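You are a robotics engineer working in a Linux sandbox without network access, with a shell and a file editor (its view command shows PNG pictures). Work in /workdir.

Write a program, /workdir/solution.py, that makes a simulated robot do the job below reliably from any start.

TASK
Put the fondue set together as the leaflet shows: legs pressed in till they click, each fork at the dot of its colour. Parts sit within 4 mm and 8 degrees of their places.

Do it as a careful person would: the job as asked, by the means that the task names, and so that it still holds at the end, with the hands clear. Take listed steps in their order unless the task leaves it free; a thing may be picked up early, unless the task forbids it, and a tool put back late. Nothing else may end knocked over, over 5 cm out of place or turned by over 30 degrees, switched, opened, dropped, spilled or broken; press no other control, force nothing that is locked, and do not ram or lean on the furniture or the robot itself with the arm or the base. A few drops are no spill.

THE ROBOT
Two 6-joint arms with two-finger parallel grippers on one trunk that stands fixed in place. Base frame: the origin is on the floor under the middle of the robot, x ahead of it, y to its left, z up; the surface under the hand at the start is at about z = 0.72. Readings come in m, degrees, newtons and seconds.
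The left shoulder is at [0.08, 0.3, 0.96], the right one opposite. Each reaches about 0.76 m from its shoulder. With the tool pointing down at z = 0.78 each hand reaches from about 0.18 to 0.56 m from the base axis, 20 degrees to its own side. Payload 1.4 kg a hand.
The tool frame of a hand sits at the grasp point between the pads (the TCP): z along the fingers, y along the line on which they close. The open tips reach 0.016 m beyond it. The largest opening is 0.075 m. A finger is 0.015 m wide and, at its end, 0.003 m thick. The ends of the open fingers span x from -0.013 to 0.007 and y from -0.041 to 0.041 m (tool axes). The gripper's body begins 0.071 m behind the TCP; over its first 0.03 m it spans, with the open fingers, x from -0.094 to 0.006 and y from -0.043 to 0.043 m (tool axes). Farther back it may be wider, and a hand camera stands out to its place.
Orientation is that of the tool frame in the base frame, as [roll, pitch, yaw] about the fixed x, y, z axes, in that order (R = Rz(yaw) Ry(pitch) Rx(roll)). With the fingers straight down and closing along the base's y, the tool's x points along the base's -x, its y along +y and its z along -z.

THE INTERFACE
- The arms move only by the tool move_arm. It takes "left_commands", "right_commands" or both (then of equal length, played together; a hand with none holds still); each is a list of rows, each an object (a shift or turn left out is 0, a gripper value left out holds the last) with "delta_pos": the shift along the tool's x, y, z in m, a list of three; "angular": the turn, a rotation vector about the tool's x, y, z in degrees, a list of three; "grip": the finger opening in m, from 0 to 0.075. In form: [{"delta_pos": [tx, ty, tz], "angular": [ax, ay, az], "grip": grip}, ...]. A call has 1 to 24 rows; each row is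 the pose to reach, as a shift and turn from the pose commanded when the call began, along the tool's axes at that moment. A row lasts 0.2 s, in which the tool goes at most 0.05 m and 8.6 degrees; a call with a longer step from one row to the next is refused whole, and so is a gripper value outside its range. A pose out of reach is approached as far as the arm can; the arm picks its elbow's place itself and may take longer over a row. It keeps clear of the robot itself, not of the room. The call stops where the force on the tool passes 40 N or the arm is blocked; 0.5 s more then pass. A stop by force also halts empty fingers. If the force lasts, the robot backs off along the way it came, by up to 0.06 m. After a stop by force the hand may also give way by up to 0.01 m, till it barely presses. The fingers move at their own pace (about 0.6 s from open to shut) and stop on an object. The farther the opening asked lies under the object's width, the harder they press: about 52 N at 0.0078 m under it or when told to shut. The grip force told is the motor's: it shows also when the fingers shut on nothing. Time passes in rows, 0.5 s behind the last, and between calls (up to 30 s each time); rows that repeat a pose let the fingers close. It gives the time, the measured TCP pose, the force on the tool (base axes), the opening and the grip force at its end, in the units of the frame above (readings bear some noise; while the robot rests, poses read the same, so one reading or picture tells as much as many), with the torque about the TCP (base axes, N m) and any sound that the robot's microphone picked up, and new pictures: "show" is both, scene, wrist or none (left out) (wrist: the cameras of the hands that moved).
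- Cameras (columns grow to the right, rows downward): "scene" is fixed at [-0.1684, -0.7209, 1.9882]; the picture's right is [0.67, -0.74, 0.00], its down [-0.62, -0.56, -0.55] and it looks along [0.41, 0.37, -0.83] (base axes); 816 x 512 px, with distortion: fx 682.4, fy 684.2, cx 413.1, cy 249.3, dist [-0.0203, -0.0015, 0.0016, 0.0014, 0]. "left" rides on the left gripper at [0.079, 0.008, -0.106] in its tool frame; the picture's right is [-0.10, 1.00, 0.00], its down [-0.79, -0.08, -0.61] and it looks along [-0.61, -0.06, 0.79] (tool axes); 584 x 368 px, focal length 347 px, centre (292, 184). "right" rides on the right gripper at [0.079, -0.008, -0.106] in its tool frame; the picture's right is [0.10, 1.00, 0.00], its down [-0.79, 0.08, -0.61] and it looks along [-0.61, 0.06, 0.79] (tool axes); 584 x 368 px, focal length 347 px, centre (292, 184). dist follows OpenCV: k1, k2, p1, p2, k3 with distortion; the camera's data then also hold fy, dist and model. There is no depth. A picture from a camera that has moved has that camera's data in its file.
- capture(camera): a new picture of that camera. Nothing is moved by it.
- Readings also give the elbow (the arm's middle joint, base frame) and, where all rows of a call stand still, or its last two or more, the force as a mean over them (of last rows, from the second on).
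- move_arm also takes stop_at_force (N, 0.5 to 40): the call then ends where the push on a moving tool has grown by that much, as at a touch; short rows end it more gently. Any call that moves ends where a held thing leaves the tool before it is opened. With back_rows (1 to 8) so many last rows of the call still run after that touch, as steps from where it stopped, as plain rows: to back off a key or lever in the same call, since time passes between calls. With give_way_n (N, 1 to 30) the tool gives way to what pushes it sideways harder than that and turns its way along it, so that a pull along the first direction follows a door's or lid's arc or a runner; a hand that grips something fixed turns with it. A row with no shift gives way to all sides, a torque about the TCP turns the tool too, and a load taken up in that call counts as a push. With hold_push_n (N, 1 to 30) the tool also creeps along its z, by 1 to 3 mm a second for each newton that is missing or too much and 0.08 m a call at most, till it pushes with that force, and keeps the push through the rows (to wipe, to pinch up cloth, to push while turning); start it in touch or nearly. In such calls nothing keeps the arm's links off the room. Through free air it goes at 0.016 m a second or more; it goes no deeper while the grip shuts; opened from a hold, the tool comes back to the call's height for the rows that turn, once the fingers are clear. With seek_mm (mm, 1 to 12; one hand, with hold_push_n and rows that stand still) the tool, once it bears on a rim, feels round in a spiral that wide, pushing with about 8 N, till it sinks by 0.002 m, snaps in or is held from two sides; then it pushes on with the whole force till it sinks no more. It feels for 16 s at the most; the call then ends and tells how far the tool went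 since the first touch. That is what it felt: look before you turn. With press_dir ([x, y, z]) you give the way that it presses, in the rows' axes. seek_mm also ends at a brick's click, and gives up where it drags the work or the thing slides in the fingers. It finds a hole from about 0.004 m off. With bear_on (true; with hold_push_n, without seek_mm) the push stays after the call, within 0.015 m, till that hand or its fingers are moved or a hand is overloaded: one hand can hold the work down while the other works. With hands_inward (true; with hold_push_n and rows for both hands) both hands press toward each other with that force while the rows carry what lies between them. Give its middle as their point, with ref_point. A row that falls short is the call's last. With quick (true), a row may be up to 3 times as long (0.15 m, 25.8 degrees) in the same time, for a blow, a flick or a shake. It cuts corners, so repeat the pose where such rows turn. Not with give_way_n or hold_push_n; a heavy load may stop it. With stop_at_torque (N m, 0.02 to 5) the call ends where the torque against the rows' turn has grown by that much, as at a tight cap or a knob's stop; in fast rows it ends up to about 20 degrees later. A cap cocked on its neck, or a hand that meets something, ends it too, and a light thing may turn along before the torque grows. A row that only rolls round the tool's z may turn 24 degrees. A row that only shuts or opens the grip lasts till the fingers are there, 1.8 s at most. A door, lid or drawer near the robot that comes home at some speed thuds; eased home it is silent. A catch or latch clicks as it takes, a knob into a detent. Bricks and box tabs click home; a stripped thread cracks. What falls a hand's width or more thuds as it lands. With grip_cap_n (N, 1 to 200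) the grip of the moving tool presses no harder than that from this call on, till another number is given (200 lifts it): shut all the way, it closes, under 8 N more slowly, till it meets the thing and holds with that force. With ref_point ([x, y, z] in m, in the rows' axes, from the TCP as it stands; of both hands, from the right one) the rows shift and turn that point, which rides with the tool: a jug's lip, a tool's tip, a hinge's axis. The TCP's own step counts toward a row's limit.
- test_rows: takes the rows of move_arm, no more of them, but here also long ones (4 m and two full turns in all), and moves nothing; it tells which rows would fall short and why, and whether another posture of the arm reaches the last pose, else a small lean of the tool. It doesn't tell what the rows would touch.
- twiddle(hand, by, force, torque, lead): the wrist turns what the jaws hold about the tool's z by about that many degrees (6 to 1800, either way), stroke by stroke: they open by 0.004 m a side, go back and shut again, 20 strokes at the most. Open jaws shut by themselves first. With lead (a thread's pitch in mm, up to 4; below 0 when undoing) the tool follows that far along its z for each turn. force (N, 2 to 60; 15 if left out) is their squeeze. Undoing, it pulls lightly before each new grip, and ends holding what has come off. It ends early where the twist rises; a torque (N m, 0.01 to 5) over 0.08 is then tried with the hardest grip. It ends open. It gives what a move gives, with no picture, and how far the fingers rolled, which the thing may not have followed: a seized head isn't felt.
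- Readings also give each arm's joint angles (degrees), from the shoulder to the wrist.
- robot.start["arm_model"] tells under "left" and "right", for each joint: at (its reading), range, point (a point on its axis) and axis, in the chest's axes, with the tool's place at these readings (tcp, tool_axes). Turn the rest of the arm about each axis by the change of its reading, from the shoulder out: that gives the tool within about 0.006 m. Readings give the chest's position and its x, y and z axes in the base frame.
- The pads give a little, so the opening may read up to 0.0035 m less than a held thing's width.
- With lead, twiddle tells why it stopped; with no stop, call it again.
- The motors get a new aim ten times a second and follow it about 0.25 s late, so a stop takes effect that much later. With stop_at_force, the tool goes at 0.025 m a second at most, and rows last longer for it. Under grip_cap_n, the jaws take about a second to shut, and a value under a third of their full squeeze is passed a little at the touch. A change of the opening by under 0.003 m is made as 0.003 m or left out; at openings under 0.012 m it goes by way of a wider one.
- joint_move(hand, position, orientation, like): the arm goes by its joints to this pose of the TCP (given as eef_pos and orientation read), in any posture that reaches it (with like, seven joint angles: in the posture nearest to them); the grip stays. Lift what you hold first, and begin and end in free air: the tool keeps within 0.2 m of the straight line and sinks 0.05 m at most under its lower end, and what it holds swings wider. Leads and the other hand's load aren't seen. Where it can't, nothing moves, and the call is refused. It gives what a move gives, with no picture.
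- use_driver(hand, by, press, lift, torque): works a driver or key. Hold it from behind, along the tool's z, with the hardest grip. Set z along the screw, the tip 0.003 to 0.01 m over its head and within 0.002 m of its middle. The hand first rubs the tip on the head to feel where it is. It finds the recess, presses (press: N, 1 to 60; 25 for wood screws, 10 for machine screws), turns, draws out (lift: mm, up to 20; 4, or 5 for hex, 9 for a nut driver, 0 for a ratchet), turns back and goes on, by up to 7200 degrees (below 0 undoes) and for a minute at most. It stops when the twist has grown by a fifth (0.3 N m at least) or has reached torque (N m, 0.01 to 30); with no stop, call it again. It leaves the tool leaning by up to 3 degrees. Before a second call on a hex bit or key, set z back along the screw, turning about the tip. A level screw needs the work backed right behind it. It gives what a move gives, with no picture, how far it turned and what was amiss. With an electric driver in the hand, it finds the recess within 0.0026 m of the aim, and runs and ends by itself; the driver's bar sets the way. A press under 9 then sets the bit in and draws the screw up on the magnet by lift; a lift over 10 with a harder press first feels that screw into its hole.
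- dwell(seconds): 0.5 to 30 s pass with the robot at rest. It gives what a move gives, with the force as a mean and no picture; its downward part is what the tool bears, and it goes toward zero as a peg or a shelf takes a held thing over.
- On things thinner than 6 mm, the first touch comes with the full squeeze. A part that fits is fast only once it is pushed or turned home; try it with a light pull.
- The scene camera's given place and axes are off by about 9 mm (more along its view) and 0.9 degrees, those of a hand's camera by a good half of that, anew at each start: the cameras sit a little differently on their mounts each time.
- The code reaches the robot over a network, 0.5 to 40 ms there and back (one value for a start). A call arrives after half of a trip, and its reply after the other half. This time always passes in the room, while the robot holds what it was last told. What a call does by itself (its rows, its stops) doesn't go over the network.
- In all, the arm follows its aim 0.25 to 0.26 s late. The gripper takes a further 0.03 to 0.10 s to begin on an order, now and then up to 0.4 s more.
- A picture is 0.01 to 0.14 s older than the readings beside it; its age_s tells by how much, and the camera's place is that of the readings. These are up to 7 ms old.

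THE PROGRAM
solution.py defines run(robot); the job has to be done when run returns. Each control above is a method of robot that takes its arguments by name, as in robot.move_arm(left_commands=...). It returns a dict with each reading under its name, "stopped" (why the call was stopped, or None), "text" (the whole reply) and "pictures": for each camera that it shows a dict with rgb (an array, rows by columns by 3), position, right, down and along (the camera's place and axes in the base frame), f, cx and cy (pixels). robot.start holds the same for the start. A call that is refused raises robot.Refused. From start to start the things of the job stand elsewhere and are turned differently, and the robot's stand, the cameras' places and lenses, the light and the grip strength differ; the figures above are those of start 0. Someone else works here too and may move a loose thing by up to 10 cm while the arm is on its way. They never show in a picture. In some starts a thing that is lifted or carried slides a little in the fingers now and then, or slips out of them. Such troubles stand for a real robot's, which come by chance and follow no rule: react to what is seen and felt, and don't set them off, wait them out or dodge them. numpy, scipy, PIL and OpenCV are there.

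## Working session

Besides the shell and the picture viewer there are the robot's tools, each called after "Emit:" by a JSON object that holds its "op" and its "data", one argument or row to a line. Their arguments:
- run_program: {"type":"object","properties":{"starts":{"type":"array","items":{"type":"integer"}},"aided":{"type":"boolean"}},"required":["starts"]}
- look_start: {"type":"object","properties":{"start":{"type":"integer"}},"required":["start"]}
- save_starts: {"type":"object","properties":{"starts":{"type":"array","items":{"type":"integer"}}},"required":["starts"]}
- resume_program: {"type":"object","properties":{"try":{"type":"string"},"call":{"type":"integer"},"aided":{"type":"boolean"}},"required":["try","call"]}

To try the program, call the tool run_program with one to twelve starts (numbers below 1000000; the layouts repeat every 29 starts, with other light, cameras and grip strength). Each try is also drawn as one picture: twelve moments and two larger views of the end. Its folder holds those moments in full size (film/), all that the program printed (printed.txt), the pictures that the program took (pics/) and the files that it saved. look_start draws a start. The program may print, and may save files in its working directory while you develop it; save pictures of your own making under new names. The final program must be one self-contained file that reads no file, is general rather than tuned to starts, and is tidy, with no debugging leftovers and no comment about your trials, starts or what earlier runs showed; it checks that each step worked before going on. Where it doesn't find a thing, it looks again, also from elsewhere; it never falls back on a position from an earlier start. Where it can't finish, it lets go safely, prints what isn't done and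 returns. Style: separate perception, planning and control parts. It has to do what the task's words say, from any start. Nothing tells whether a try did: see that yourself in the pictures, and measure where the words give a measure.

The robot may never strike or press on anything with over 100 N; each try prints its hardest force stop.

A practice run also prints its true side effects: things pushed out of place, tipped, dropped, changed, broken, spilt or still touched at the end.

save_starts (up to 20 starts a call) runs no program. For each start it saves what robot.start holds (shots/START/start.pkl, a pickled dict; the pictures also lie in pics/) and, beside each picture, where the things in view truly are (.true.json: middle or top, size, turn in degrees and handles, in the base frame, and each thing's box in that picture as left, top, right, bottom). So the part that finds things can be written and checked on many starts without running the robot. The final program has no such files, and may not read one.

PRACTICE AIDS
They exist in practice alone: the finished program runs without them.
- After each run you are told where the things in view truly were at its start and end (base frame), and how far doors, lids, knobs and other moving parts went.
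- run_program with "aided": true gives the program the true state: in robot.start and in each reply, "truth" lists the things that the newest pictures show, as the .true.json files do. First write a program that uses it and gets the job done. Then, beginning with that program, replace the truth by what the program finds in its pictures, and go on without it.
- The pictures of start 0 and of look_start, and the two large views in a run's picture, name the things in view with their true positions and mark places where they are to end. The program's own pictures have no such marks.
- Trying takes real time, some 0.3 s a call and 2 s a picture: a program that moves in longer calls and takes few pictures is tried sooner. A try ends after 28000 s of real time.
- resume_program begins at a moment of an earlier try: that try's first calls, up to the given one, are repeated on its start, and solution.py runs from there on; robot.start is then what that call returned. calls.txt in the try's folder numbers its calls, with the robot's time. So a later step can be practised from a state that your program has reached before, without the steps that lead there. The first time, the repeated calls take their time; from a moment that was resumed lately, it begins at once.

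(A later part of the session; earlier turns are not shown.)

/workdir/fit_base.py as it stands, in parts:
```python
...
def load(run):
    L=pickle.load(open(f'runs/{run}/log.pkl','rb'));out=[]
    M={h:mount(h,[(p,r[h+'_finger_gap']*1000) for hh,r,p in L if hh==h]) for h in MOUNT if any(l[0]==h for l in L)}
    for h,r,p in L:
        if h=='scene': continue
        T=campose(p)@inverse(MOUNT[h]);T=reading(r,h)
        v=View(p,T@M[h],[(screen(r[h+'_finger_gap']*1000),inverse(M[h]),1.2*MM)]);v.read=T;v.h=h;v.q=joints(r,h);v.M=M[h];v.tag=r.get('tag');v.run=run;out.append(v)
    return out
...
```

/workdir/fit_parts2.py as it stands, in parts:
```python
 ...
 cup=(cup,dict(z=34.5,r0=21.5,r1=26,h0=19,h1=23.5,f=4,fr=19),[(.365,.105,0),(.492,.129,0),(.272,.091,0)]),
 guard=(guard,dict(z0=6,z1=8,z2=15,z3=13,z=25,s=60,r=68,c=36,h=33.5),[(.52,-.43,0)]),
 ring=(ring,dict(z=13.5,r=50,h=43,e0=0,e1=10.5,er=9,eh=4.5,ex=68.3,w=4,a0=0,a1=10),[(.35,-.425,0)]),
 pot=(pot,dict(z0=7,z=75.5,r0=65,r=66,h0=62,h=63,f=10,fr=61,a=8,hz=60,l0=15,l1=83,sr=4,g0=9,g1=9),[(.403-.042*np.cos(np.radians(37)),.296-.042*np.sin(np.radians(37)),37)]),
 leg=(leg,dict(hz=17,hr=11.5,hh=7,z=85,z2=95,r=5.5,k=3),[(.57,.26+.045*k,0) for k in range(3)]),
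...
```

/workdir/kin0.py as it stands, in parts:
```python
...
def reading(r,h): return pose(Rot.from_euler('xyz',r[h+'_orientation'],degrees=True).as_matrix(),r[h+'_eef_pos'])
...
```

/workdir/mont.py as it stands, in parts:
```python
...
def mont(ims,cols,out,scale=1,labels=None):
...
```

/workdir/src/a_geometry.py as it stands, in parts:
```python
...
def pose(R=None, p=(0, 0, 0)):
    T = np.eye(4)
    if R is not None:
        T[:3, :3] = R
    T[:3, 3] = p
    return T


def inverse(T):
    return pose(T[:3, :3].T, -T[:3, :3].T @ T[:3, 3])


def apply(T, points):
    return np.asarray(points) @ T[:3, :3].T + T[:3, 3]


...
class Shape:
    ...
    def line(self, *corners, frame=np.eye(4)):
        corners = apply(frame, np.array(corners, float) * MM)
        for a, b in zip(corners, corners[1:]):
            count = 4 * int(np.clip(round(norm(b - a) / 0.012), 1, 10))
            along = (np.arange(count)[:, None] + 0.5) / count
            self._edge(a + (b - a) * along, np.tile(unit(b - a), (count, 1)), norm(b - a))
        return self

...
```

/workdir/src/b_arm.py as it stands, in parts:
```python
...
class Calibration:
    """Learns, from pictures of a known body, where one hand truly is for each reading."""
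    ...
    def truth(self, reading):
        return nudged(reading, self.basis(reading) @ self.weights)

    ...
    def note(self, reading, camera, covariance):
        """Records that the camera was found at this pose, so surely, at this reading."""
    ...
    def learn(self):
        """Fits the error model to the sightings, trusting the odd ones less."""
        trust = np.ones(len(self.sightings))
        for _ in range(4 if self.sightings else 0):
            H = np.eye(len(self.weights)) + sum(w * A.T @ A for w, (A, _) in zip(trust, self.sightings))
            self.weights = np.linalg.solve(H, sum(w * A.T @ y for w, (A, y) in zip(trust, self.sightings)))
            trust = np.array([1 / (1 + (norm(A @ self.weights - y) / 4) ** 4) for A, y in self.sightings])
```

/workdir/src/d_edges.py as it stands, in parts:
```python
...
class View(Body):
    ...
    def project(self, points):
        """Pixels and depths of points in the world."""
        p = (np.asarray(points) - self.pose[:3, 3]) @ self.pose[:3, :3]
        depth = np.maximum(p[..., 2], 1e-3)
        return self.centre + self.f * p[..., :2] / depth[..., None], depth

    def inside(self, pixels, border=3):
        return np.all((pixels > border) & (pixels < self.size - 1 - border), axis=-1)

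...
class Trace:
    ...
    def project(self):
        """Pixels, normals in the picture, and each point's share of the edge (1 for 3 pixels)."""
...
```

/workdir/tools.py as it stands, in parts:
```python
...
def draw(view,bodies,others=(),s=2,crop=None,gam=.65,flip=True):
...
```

```bash
cd /workdir; cat tools.py fit_base.py fit_parts.py exp0.py; time python3 fit_parts2.py guard ring pot
```

```text
import sys;sys.path.insert(0,'/workdir/src');sys.path.insert(0,'/workdir')
from d_edges import *
import pickle,glob,json
from mont import mont
np.set_printoptions(precision=2,suppress=True,linewidth=170)
def campose(p):
    R=np.c_[p['right'],p['down'],p['along']];u,_,v=np.linalg.svd(R);return pose(u@v,p['position'])
def draw(view,bodies,others=(),s=2,crop=None,gam=.65,flip=True):
    im=(255*(view.rgb[...,::-1]/255.)**gam).astype(np.uint8)
    im=cv2.resize(im,None,fx=s,fy=s,interpolation=cv2.INTER_CUBIC)
    allp=[]
    for b in bodies:
        t=Trace(view,b,list(others)+list(bodies))
        if not len(t): continue
        px=t.project()[0];_,bel,_,_=t.match(1.0);allp.append(px)
        for p,w in zip(px,bel):
            cv2.circle(im,tuple(((p+.5)*s*16-8).astype(int)),int(16*(.5 if s<3 else .9)),(0,255,0) if w>.3 else (255,0,255),-1,cv2.LINE_AA,4)
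    if crop and allp:
        c=((allp[0].min(0)+allp[0].max(0))/2*s).astype(int);w,h=crop
        x=int(np.clip(c[0]-w//2,0,im.shape[1]-w));y=int(np.clip(c[1]-h//2,0,im.shape[0]-h));im=im[y:y+h,x:x+w]
    return np.ascontiguousarray(im[::-1,::-1]) if flip else im
def shapefit(build,params,free,items,reach=1.0,priors=None,iters=4,sig=3.0,others=lambda it:()):
    """items: list of (view, body, movable(Body), (prior pose, weights), builder kwargs). Schur-solves shape params + one pose per item."""
    p0=dict(params)
    for it in range(iters):
        n=len(free);H=np.eye(n)/sig**2;b=np.array([(p0[k]-params[k])/sig**2 for k in free]);keep=[];cache={}
        for view,body,mov,pr,kw in items:
            key=repr(kw)
            if key not in cache: cache[key]=[build(params,**kw)]+[build(dict(params,**{k:params[k]+1e-4}),**kw) for k in free]
            S=cache[key];body.shape=S[0]
            eye=apply(inverse(body.pose),view.pose[:3,3])
            P,Tn,sp=S[0].outline(eye);seen=view.sees(apply(body.pose,P),[body,*others(view)])
            if seen.sum()<5: continue
            t=Trace(view,body,others(view));off,Jb,Jc=t.equations(reach)
            Jp=np.zeros((len(off),n))
            for j in range(n):
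                P2=S[j+1].outline(eye)[0]
                if len(P2)==len(P): Jp[:,j]=(((P2-P)[seen]@body.pose[:3,:3].T)*Jb[:,:3]).sum(1)/1e-4
            J=Jb if mov is body else Jc
            keep.append((mov,pr,J,Jp,off))
        groups={}
        for mov,pr,J,Jp,off in keep: groups.setdefault(mov,[pr,[],[],[]]);g=groups[mov];g[1].append(J);g[2].append(Jp);g[3].append(off)
        back=[]
        for mov,(pr,J,Jp,off) in groups.items():
            J,Jp,off=np.vstack(J),np.vstack(Jp),np.concatenate(off);W=pr[1].T@pr[1]
            A=np.linalg.inv(J.T@J+W);c=J.T@off+W@step_between(mov.pose,pr[0]);B=J.T@Jp
            H+=Jp.T@Jp-B.T@A@B;b+=Jp.T@off-B.T@A@c;back.append((mov,A,B,c))
        d=np.linalg.solve(H,b)
        for k,x in zip(free,d): params[k]+=x
        for mov,A,B,c in back: mov.pose=nudged(mov.pose,A@(c-B@d))
    sd=np.sqrt(np.diag(np.linalg.inv(H)))
    return ' '.join(f'{k}={params[k]:.2f}({s:.2f})' for k,s in zip(free,sd))
def shift_search(view,body,R=30,others=()):
    t=Trace(view,body,others);px,nm,sh=t.project();gx,gy=view.slopes
    ks=np.arange(-R,R+1);acc=np.zeros((len(ks),)*2,np.float32)
    E=[]
    for k in range(12):
        a=np.pi*k/12;m=norm(gx*np.cos(a)+gy*np.sin(a),axis=2);tot=np.sqrt((gx**2+gy**2).sum(2))
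        E.append(np.pad(cv2.GaussianBlur((m/(tot+1e-6))**8*tot**2/(tot**2+.045**2),(0,0),1.5),R+1))
    for p,n,w in zip(px,nm,sh):
        k=int(round(np.arctan2(n[1],n[0])/np.pi*12))%12;x,y=np.round(p).astype(int)+1
        acc+=w*E[k][y:y+2*R+1,x:x+2*R+1]
    j,i=np.unravel_index(acc.argmax(),acc.shape);return np.array([ks[i],ks[j]])
from tools import *
from kin0 import reading,joints
MOUNT={'left':pose(turn([-28.47,-31.38,91.81]),[.0794,.0081,-.106]),'right':pose(turn([-30.58,-27.78,81.12]),[.079,-.0078,-.106])}
def finger_edges(gap):
    S=Shape()
    for s in (1,-1):
        f=lambda x,y,z:(x,s*(gap/2+y),z)
        S.line(f(5.5,0,15.4),f(-5,0,15.5),f(-17.3,0,1.8),f(-43.3,0,-38.4))
        S.line(f(5.5,0,15.4),f(5.5,2.6,15.4),f(7,6.5,-13.2),f(8.7,21.8,-54.2))
        S.block([f(3.5,0,14),f(-5,0,14),f(-17,0,1),f(-43,0,-39),f(3,0,-57),f(3,2,5),f(3,15,-57)])
    return S.box((-90,7),(-70,70),(-80,-65),edges=False)
def screen(gap):
    S=Shape()
    for s in (1,-1):
        f=lambda x,y,z:(x,s*(gap/2+y),z)
        S.block([f(5.5,0,15.6),f(-5,0,15.6),f(5.5,2.6,15.6),f(-17.3,0,1.8),f(7,6.5,-13.2),f(7,0,-13.2),f(-27,0,-13.2)])
        S.block([f(7,6.5,-13.2),f(7,0,-13.2),f(-27,0,-13.2),f(8.7,22,-54.2),f(9,24,-66),f(9,0,-66),f(-62,0,-66),f(-62,15,-66)])
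    return S.box((-94,10),(-gap/2-26,gap/2+26),(-100,-64),edges=False)
def mount(h,pics):
    hand=Body(None,inverse(MOUNT[h]));G=lattice(.013,[.0012,.001,.0012],hand.pose[:3,:3]);p0=hand.pose.copy()
    vs=[(View(p,np.eye(4)),gap) for p,gap in pics[:6]];hand.shape=finger_edges(vs[0][1])
    hand.pose=shifted(hand.pose,G[sum(Trace(v,hand).scan(G) for v,g in vs if abs(g-vs[0][1])<1).argmax()])
    fit([(v,hand) for v,g in vs if abs(g-vs[0][1])<1],{hand:(p0,spread(5,.35))},reaches=(2,1.5,1,1))
    return inverse(hand.pose)
def load(run):
    L=pickle.load(open(f'runs/{run}/log.pkl','rb'));out=[]
    M={h:mount(h,[(p,r[h+'_finger_gap']*1000) for hh,r,p in L if hh==h]) for h in MOUNT if any(l[0]==h for l in L)}
    for h,r,p in L:
        if h=='scene': continue
        T=campose(p)@inverse(MOUNT[h]);T=reading(r,h)
        v=View(p,T@M[h],[(screen(r[h+'_finger_gap']*1000),inverse(M[h]),1.2*MM)]);v.read=T;v.h=h;v.q=joints(r,h);v.M=M[h];v.tag=r.get('tag');v.run=run;out.append(v)
    return out
def build(p):
    S=Shape();hb=p['hb'];X,Y,c=p['X'],p['Y'],p['c']
    for z in (hb,):
        for s in (1,-1):
            S.line((s*X,-Y+c,z),(s*X,Y-c,z)).line((-X+c,s*Y,z),(X-c,s*Y,z))
    for s in (1,-1): S.line((s*143,-Y+c,0),(s*143,Y-c,0)).line((-X+c,s*148,0),(X-c,s*148,0))
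    S.box((-X,X),(-Y,Y),(0,hb),edges=False)
    S.tube((hb,hb+p['ch']),p['cro'],p['cri'],(p['cx'],0),edges='TtBb')
    for x in (p['ux0'],p['ux1']):
        for s in (1,-1): S.tube((hb,hb+p['uh']),p['uro'],p['uri'],(x,s*p['uy']),edges='TtBb')
    for a in (0,120,240): S.tube((hb,hb+p['sh']),p['sro'],p['sri'],(p['cx']+p['sr']*np.cos(np.radians(a)),p['sr']*np.sin(np.radians(a))))
    S.box((p['rx0'],p['rx1']),(-p['ry'],p['ry']),(p['rz0'],p['rz1']))
    for s in (1,-1): S.box((p['px0'],p['px1']),sorted((s*p['py0'],s*p['py1'])),(hb,p['rz0']))
    for k in range(6):
        y=(k-2.5)*p['pitch'];S.circle(p['rz1'],p['hr'],(p['hx'],y)).circle(p['rz1']+p['dz'],p['dr'],(p['dx'],y))
    return S
P=dict(hb=18,X=143,Y=148,c=20,ch=4,cro=30,cri=27,cx=-20,ux0=-20,ux1=-105,uy=113,uh=3,uro=27,uri=24,sh=12,sro=10,sri=5.5,sr=72,rx0=106,rx1=136,ry=124,rz0=128,rz1=140,px0=111,px1=131,py0=110,py1=122,pitch=36,hr=4,hx=123,dr=4.5,dx=112,dz=0.2)
def coarse(v,body,reach=.03):
    best=None;T0=v.pose.copy()
    for roll in (-4,-2,0,2,4):
        v.pose=T0@pose(rot_z(roll));t=Trace(v,body)
        if len(t)<10: return 0
        G=lattice([reach,reach,.012],[.0015,.0015,.006],v.pose[:3,:3]);s=t.scan(G)
        if best is None or s.max()>best[0]: best=(s.max(),shifted(v.pose,-G[s.argmax()]))
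    v.pose=best[1];v._energy=None
    fit([(v,body)],{v:(T0,spread(10,4))},reaches=(5,4,3,2,1.5,1))
    return Trace(v,body).support()
if __name__=='__main__':
    items=[];S=build(P)
    for run,xy in (('005_start0',(.385,-.11)),('005_start29',(.385,-.11)),('006_start17',(.435,-.11))):
        b=Body(S,pose(p=[*xy,.729]))
        for v in load(run):
            T0=v.pose.copy();sup=coarse(v,b)
            if sup and sup[1]>200: items.append((v,b,v,(T0,spread(10,4)),{}))
    print(np.array([Trace(it[0],it[1]).support()[0] for it in items]))
    for reach in (3,2,1.5,1): print(shapefit(build,P,[k for k in P if k not in('c','rz1','Y')],items,reach,iters=3))
    sup=np.array([Trace(it[0],it[1]).support()[0] for it in items]);print(sup)
    for it in items: it[0]._slopes=None
    pickle.dump((P,items),open('base_fit.pkl','wb'))
    mont([draw(it[0],[it[1]],s=1.5) for it in (items[1],items[20],items[-20],items[-12])],2,'v/a.png')
from tools import *
import fit_base
from b_arm import *
PB=pickle.load(open('base_fit2.pkl','rb'))[0]
def calibrated(run,xy):
    V=fit_base.load(run);b=Body(fit_base.build(PB),pose(p=[*xy,.729]));C={h:Calibration(h) for h in SIDES}
    for v in V:
        C[v.h].mount=v.M;T0=v.pose.copy();s=fit_base.coarse(v,b)
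        if s and s[0]>.72 and s[1]>400:
            cov=fit([(v,b)],{v:(T0,spread(10,4))},reaches=(1,1))[v];C[v.h].note(v.read,v.pose,cov)
        v._slopes=None
    for c in C.values(): c.learn()
    for v in V:
        v.pose=C[v.h].truth(v.read)@v.M;T0=v.pose.copy()
        if len(Trace(v,b))>30: fit([(v,b)],{v:(T0,spread(1,.25))},reaches=(2,1.5,1))
        v._slopes=None
    return V,b
if __name__=='__main__':
    V,b=calibrated('006_start17',(.435,-.11));pickle.dump((V,b),open('v17.pkl','wb'))
import sys,time
from kin0 import *
import pickle
np.set_printoptions(precision=4,suppress=True,linewidth=150)
def rv(R): return Rot.from_matrix(R).as_rotvec(degrees=True)
class A:
    def __init__(s,robot): s.robot=robot;s.r=robot.start;s.log=[];s.cmd={h:reading(s.r,h) for h in SIDE}
    def path(s,h,Ts,grip=None,**kw):
        for i in range(0,len(Ts),24):
            rows=[]
            for T in Ts[i:i+24]:
                D=inv(s.cmd[h])@T
                rows.append(dict(delta_pos=D[:3,3].tolist(),angular=rv(D[:3,:3]).tolist(),**({} if grip is None else dict(grip=grip))))
            s.r=s.robot.move_arm(**{h+'_commands':rows},**kw);s.cmd[h]=T
            if s.r['stopped'] or 'out of reach' in s.r['text']:
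                print('STOP',s.r['stopped'],[l for l in s.r['text'].split('\n') if 'reach' in l]);s.cmd[h]=reading(s.r,h);return False
        return True
    def line(s,h,T,step=.04,grip=None,**kw):
        A=s.cmd[h];w=rv(A[:3,:3].T@T[:3,:3]);d=T[:3,3]-A[:3,3]
        n=int(max(np.linalg.norm(d)/step,np.linalg.norm(w)/8))+1
        return s.path(h,[pose(A[:3,:3]@Rot.from_rotvec(w*k/n,degrees=True).as_matrix(),A[:3,3]+d*k/n) for k in range(1,n+1)],grip,**kw)
    def go(s,h,T,grip=None,**kw):
        q0,q1=ik(h,s.cmd[h]),ik(h,T)
        if q0 is None: q0=joints(s.r,h)
        if q1 is None: print('no ik',T[:3,3]);return False
        n=1
        while True:
            Ts=[fk(h,q0+(q1-q0)*k/n) for k in range(n+1)]
            if all(np.linalg.norm((inv(a)@b)[:3,3])<.045 and np.linalg.norm(rv((inv(a)@b)[:3,:3]))<8 for a,b in zip(Ts,Ts[1:])): break
            n+=1
        return s.path(h,Ts[1:],grip,**kw)
    def shot(s,h,tag=''):
        r=s.robot.capture(camera=h);s.log.append((h,dict({k:v for k,v in s.r.items() if k!='pictures'},tag=tag,truth=r.get('truth')),r['pictures'][h]));return r
    def save(s): pickle.dump(s.log,open('log.pkl','wb'))
def view(tgt,dist,az,tilt,side=0,look=(-0.40,0,0.917)):
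    R=ori(az,tilt,0,side);cam=np.array(tgt)-R@look*dist
    return pose(R,cam-R@[.079,0,-.106])
guard 11 z0=5.72(3.00) z1=6.34(0.41) z2=6.20(0.42) z3=3.78(0.50) z=23.10(0.39) s=57.44(3.00) r=68.70(0.09) c=36.88(0.06) h=37.01(0.06) [(array([ 520.93, -430.11,  728.95]), np.float64(8.1))]
ring 8 z=12.34(0.08) r=51.59(0.07) h=45.18(0.07) e0=-0.03(0.19) e1=8.46(0.11) er=8.72(0.05) eh=4.20(0.07) ex=67.79(0.10) w=4.78(0.10) a0=0.00(3.00) a1=8.60(0.18) [(array([ 329.96, -424.19,  729.  ]), np.float64(-0.0))]
pot 4 z0=18.22(1.17) z=76.73(0.59) r0=66.99(0.21) r=63.96(0.15) h0=62.00(3.00) h=63.97(0.15) f=9.68(0.88) fr=64.74(0.33) a=11.34(0.70) hz=53.97(0.84) l0=19.84(0.43) l1=78.59(0.82) sr=0.00(0.25) g0=5.60(0.23) g1=5.63(0.28) [(array([370.96, 272.57, 728.89]), np.float64(37.6))]
real	0m10.091s
user	0m9.448s
sys	0m0.599s
```

View /workdir/v/a.png

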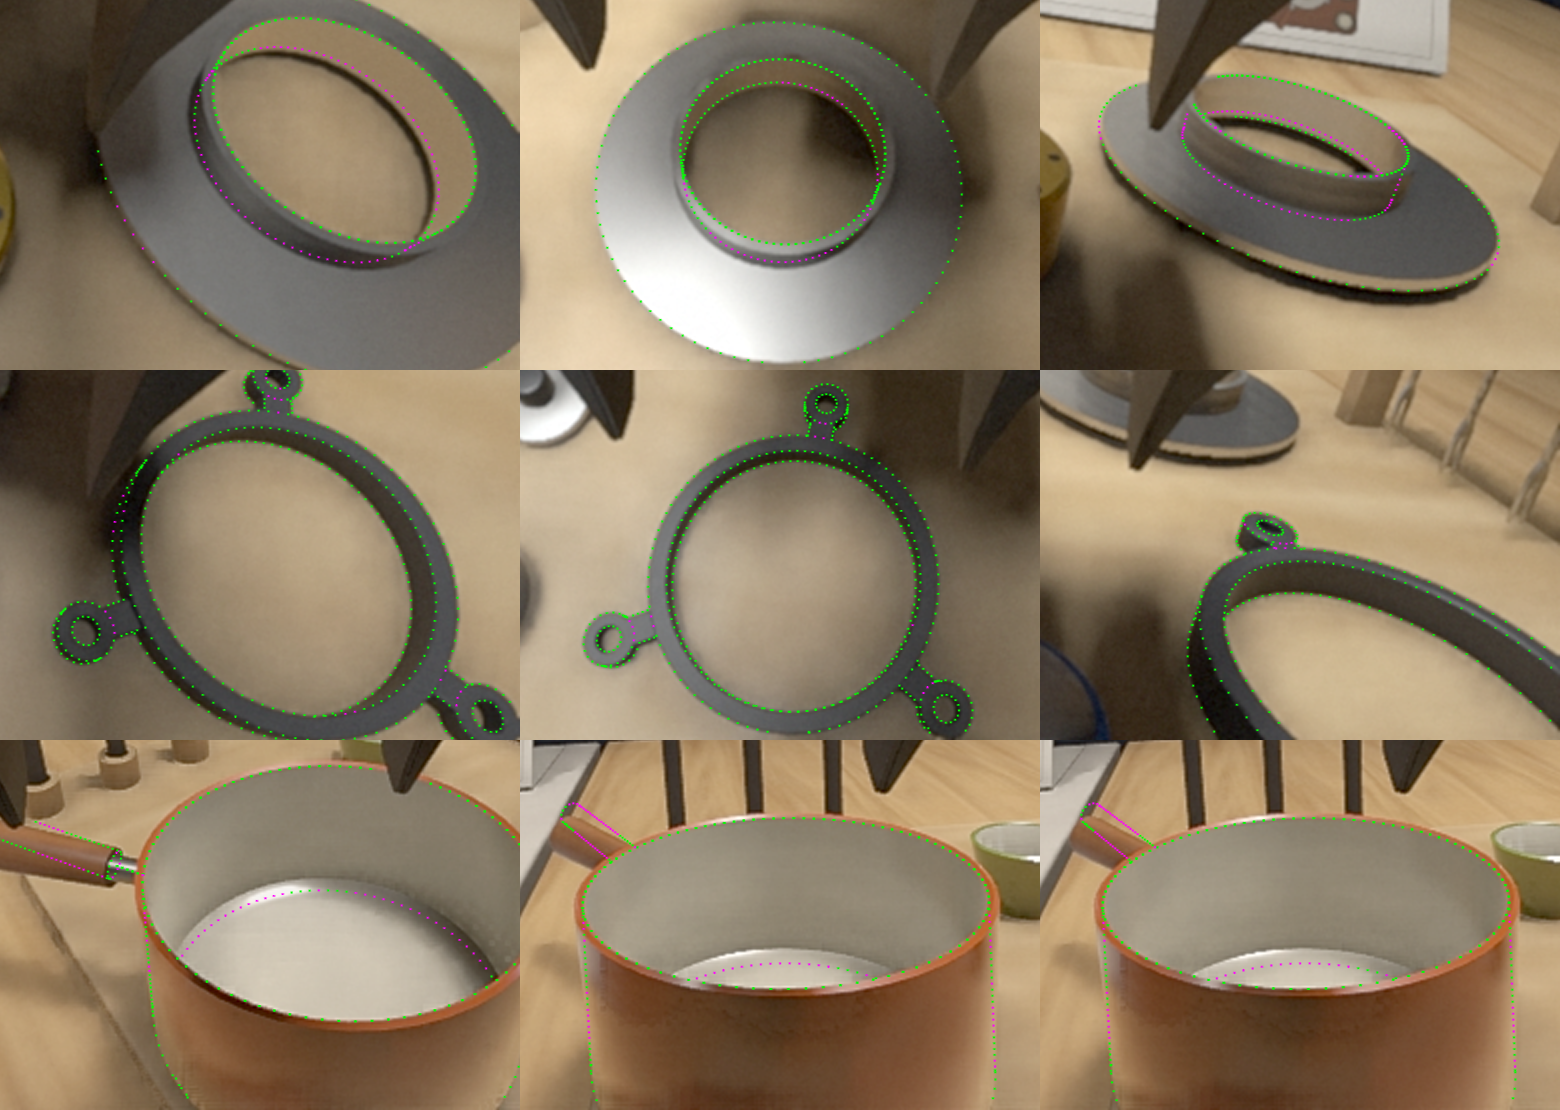

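```bash
cd /workdir; python3 - <<'E'
import re
s=open('fit_parts2.py').read()
s=s.replace("dict(z0=6,z1=8,z2=15,z3=13,z=25,s=60,r=68,c=36,h=33.5)","dict(z0=3.6,z1=6.3,z2=11,z3=7,z=23.1,s=60,r=68.7,c=39.5,h=37)")
s=s.replace("dict(z0=7,z=75.5,r0=65,r=66,h0=62,h=63,f=10,fr=61,a=8,hz=60,l0=15,l1=83,sr=4,g0=9,g1=9)","dict(z0=18,z=76.5,r0=66.5,r=66.5,h0=63.9,h=63.9,f=16,fr=63.9,a=8,hz=52,l0=19,l1=83,sr=5,g0=9,g1=9)")
open('fit_parts2.py','w').write(s)
E
python3 fit_parts2.py guard pot leg rack
```

```text
guard 11 z0=4.31(1.39) z1=6.43(3.00) z2=4.50(0.45) z3=3.76(3.00) z=23.09(0.42) s=60.34(1.05) r=68.91(2.68) c=37.28(0.06) h=37.38(0.07) [(array([ 522.29, -431.04,  728.97]), np.float64(-11.4))]
pot 4 z0=18.37(1.17) z=76.41(0.59) r0=66.65(0.21) r=63.57(0.15) h0=63.90(3.00) h=63.58(0.15) f=17.24(0.77) fr=63.25(0.23) a=0.30(0.45) hz=56.56(0.76) l0=19.33(0.39) l1=81.76(0.61) sr=1.59(0.32) g0=7.68(0.16) g1=9.93(0.19) [(array([370.31, 273.09, 728.81]), np.float64(37.9))]
leg 12 hz=19.00(0.17) hr=11.88(0.07) hh=6.75(0.14) z=84.71(0.22) z2=96.27(0.26) r=5.70(0.05) k=2.94(0.10) [(array([581.38, 263.8 , 728.99]), np.float64(-0.2)), (array([581.48, 314.02, 729.01]), np.float64(-0.1)), (array([586.35, 331.77, 729.  ]), np.float64(-0.2))]
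rack 9 L=125.22(0.12) w=13.20(0.09) z0=109.52(0.19) z1=121.54(0.18) p0=110.95(0.07) p1=122.58(0.08) pw=9.17(0.06) f1=186.71(0.23) f2=202.80(0.22) g0=6.61(0.05) g1=6.92(0.07) g2=6.79(0.07) s=0.00(0.03) [(array([ 395.65, -540.43,  729.11]), np.float64(0.3))]
```

View /workdir/v/a.png

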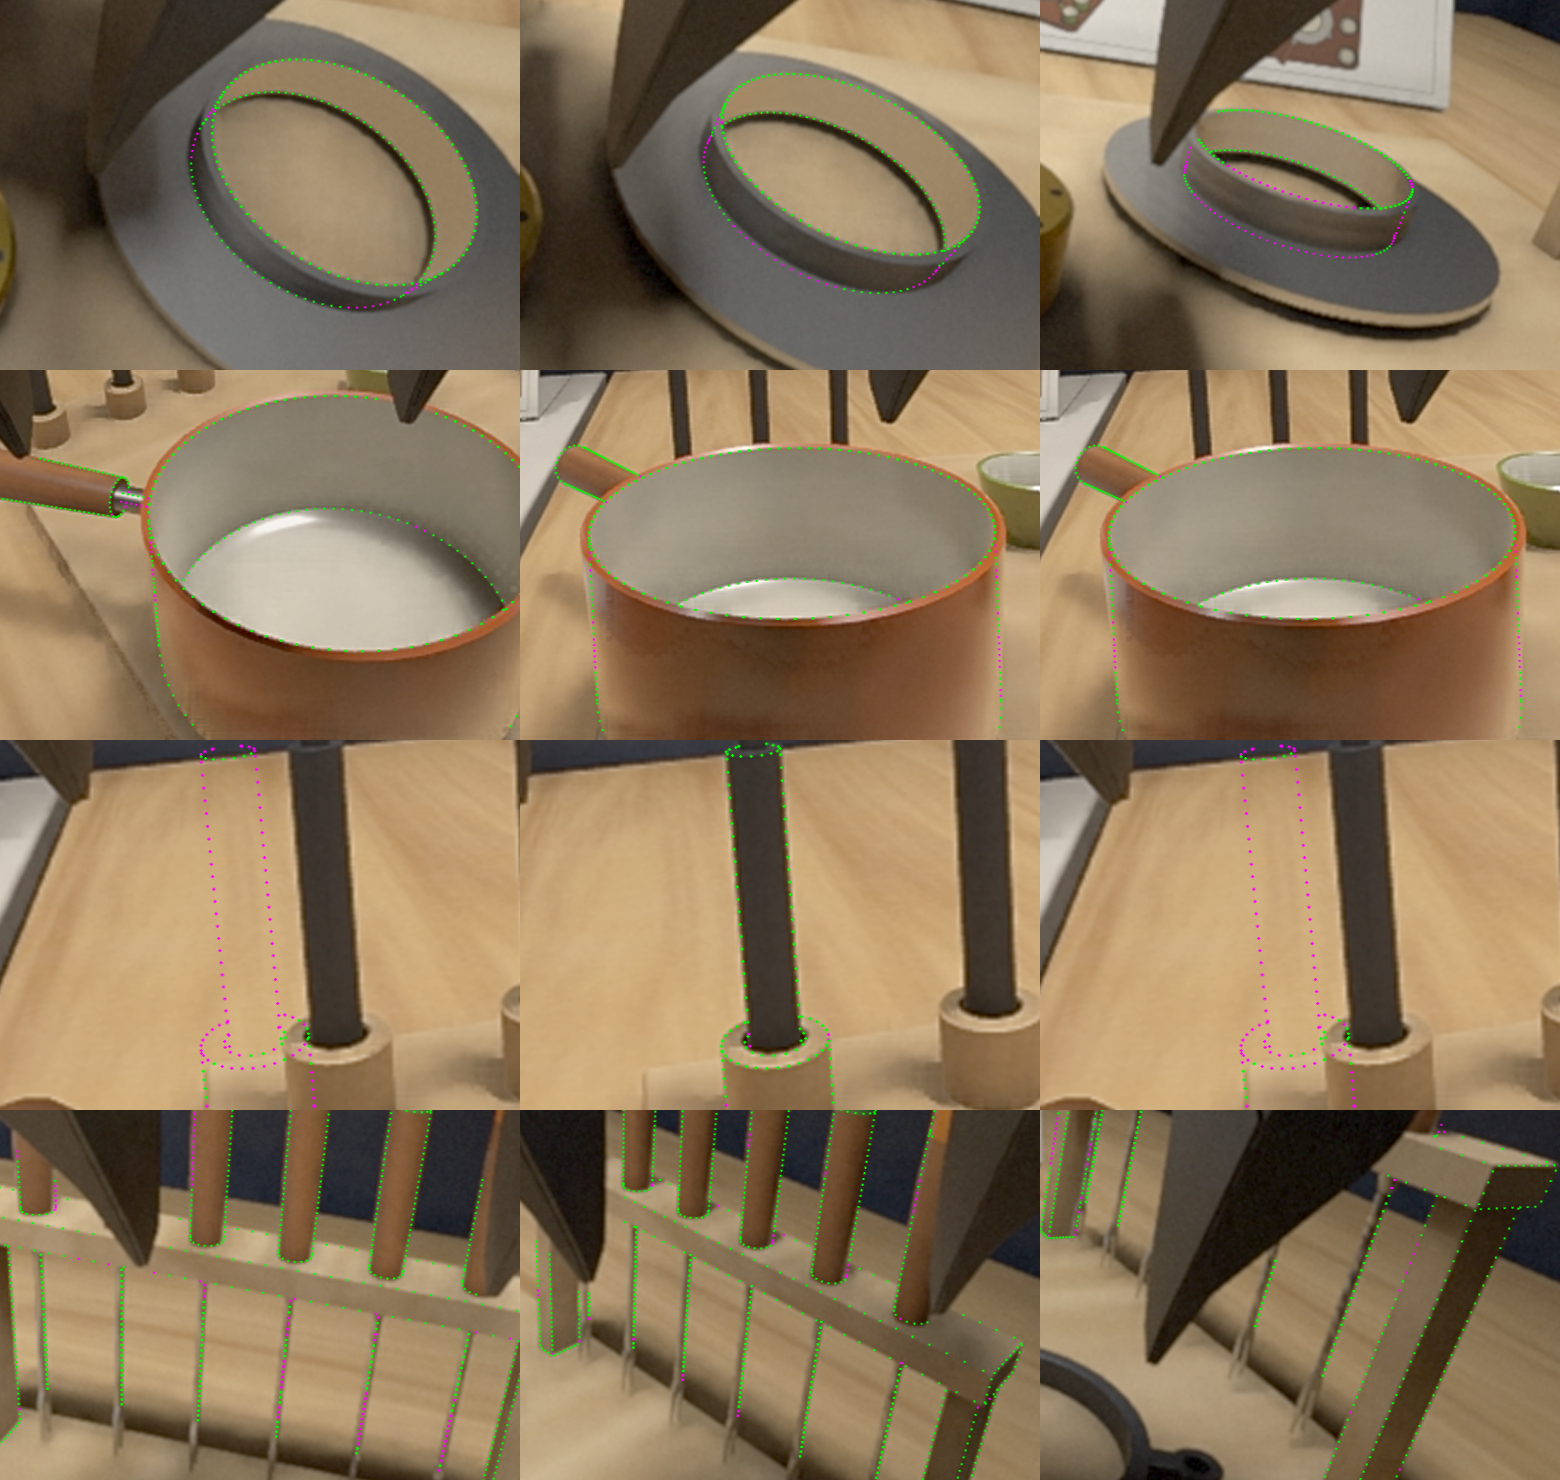

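```bash
cd /workdir; cat > t1.py <<'E'
from fit_parts import *
V,base=pickle.load(open('v17.pkl','rb'))
ims=[];lab=[]
for i,v in enumerate(V):
    for nm,p in (('pot',[.37,.273,.74]),):
        px,d=v.project(np.array(p))
        if v.inside(px,-60) and d>.05 and d<.6:
            ims.append(draw(v,[],s=1));lab.append(f'{i} {v.tag} {v.pose[2,3]:.2f}')
print(len(ims))
mont(ims[:12],3,'v/a.png',labels=lab[:12])
E
python3 t1.py; ls v | head -50
```

```text
11
a.png
b.png
```

View /workdir/v/a.png

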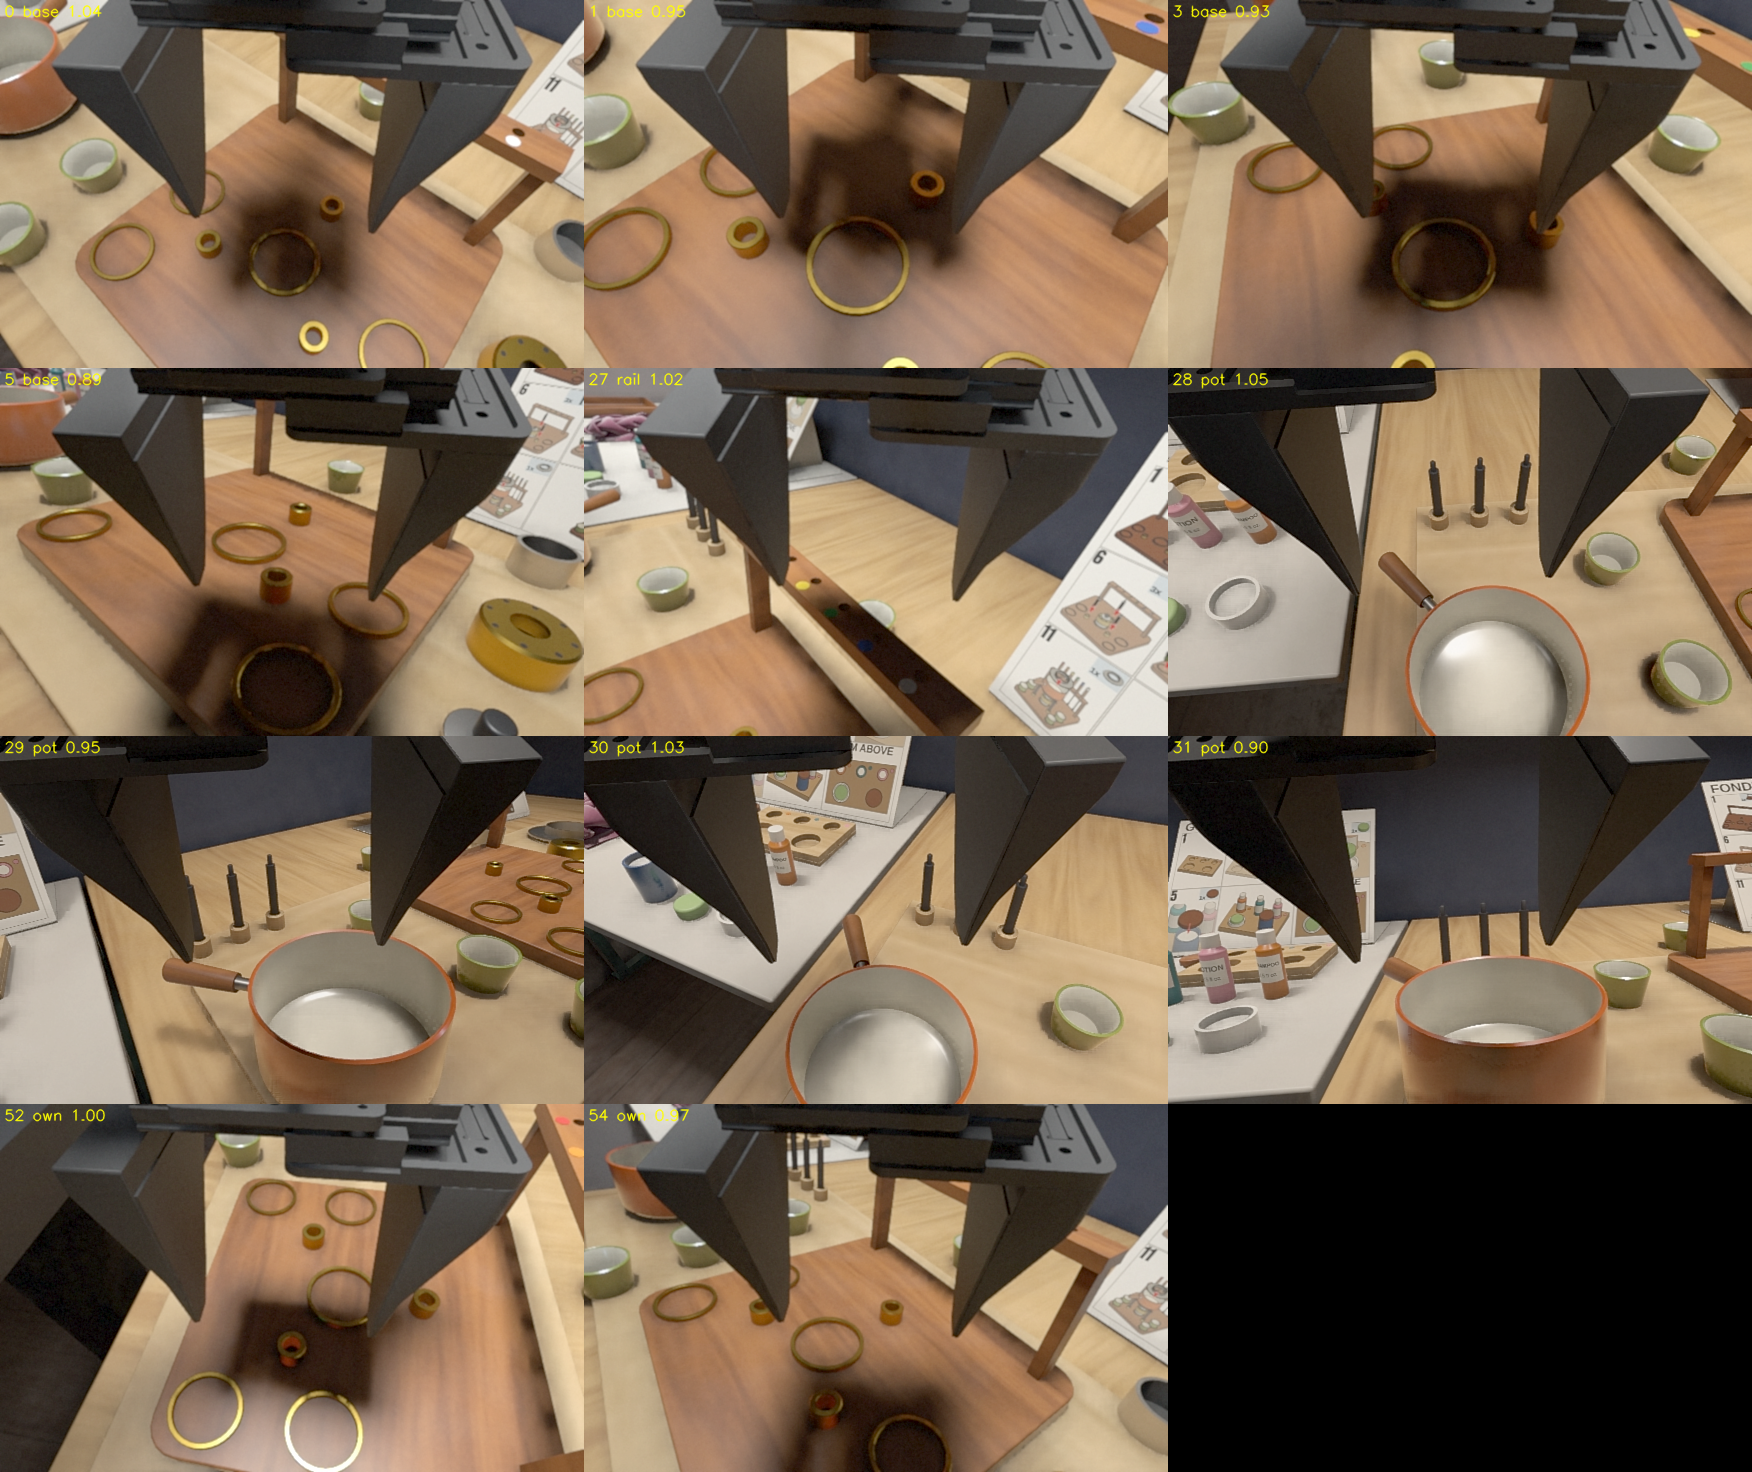

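```bash
cd /workdir; cat > t1.py <<'E'
from fit_parts import *
from kin0 import reading
V,base=pickle.load(open('v17.pkl','rb'))
L=pickle.load(open('runs/006_start17/log.pkl','rb'))
L=[l for l in L if l[0]!='scene']
C=Calibration('right')
for v in V:
    if v.h=='right' and v.tag=='base': C.mount=v.M;C.note(v.read,v.pose,np.eye(6)*1e-9)
C.learn()
ims=[];lab=[]
for i,(v,l) in enumerate(zip(V,L)):
    if v.tag!='hand': continue
    T=C.truth(reading(l[1],'right'));gap=l[1]['right_finger_gap']
    s=2.5;im=draw(v,[],s=s,flip=False,gam=.5)
    def seg(a,b,col):
        p=(v.project(apply(T,np.array([a,b])*MM))[0]+.5)*s
        cv2.line(im,tuple(p[0].astype(int)),tuple(p[1].astype(int)),col,1,cv2.LINE_AA)
    for z in range(0,-300,-50): seg((-100,0,z),(100,0,z),(0,255,0))
    for x in range(-100,101,50): seg((x,0,0),(x,0,-250),(0,255,0))
    e=apply(inverse(T),v.pose[:3,3])*1000
    px=v.project(apply(T,[0,0,-.1]))[0]*s;x=int(np.clip(px[0]-400,0,im.shape[1]-800));y=int(np.clip(px[1]-350,0,im.shape[0]-700))
    ims.append(np.ascontiguousarray(im[y:y+700,x:x+800][::-1,::-1]));lab.append(f'{i} eye {e.round(0)} gap {gap}')
print(lab)
mont(ims[:6],2,'v/a.png',labels=lab[:6],scale=.9)
E
python3 t1.py
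```

```text
['43 eye [ -58.  432. -129.] gap 0.0751', '45 eye [ -57.  432. -130.] gap 0.0', '47 eye [-134.  428.  -90.] gap 0.0', '49 eye [ 428.   60. -133.] gap 0.0748', '51 eye [-430.  -50. -130.] gap 0.0748', '53 eye [-366.  270.  -21.] gap 0.0748']
```

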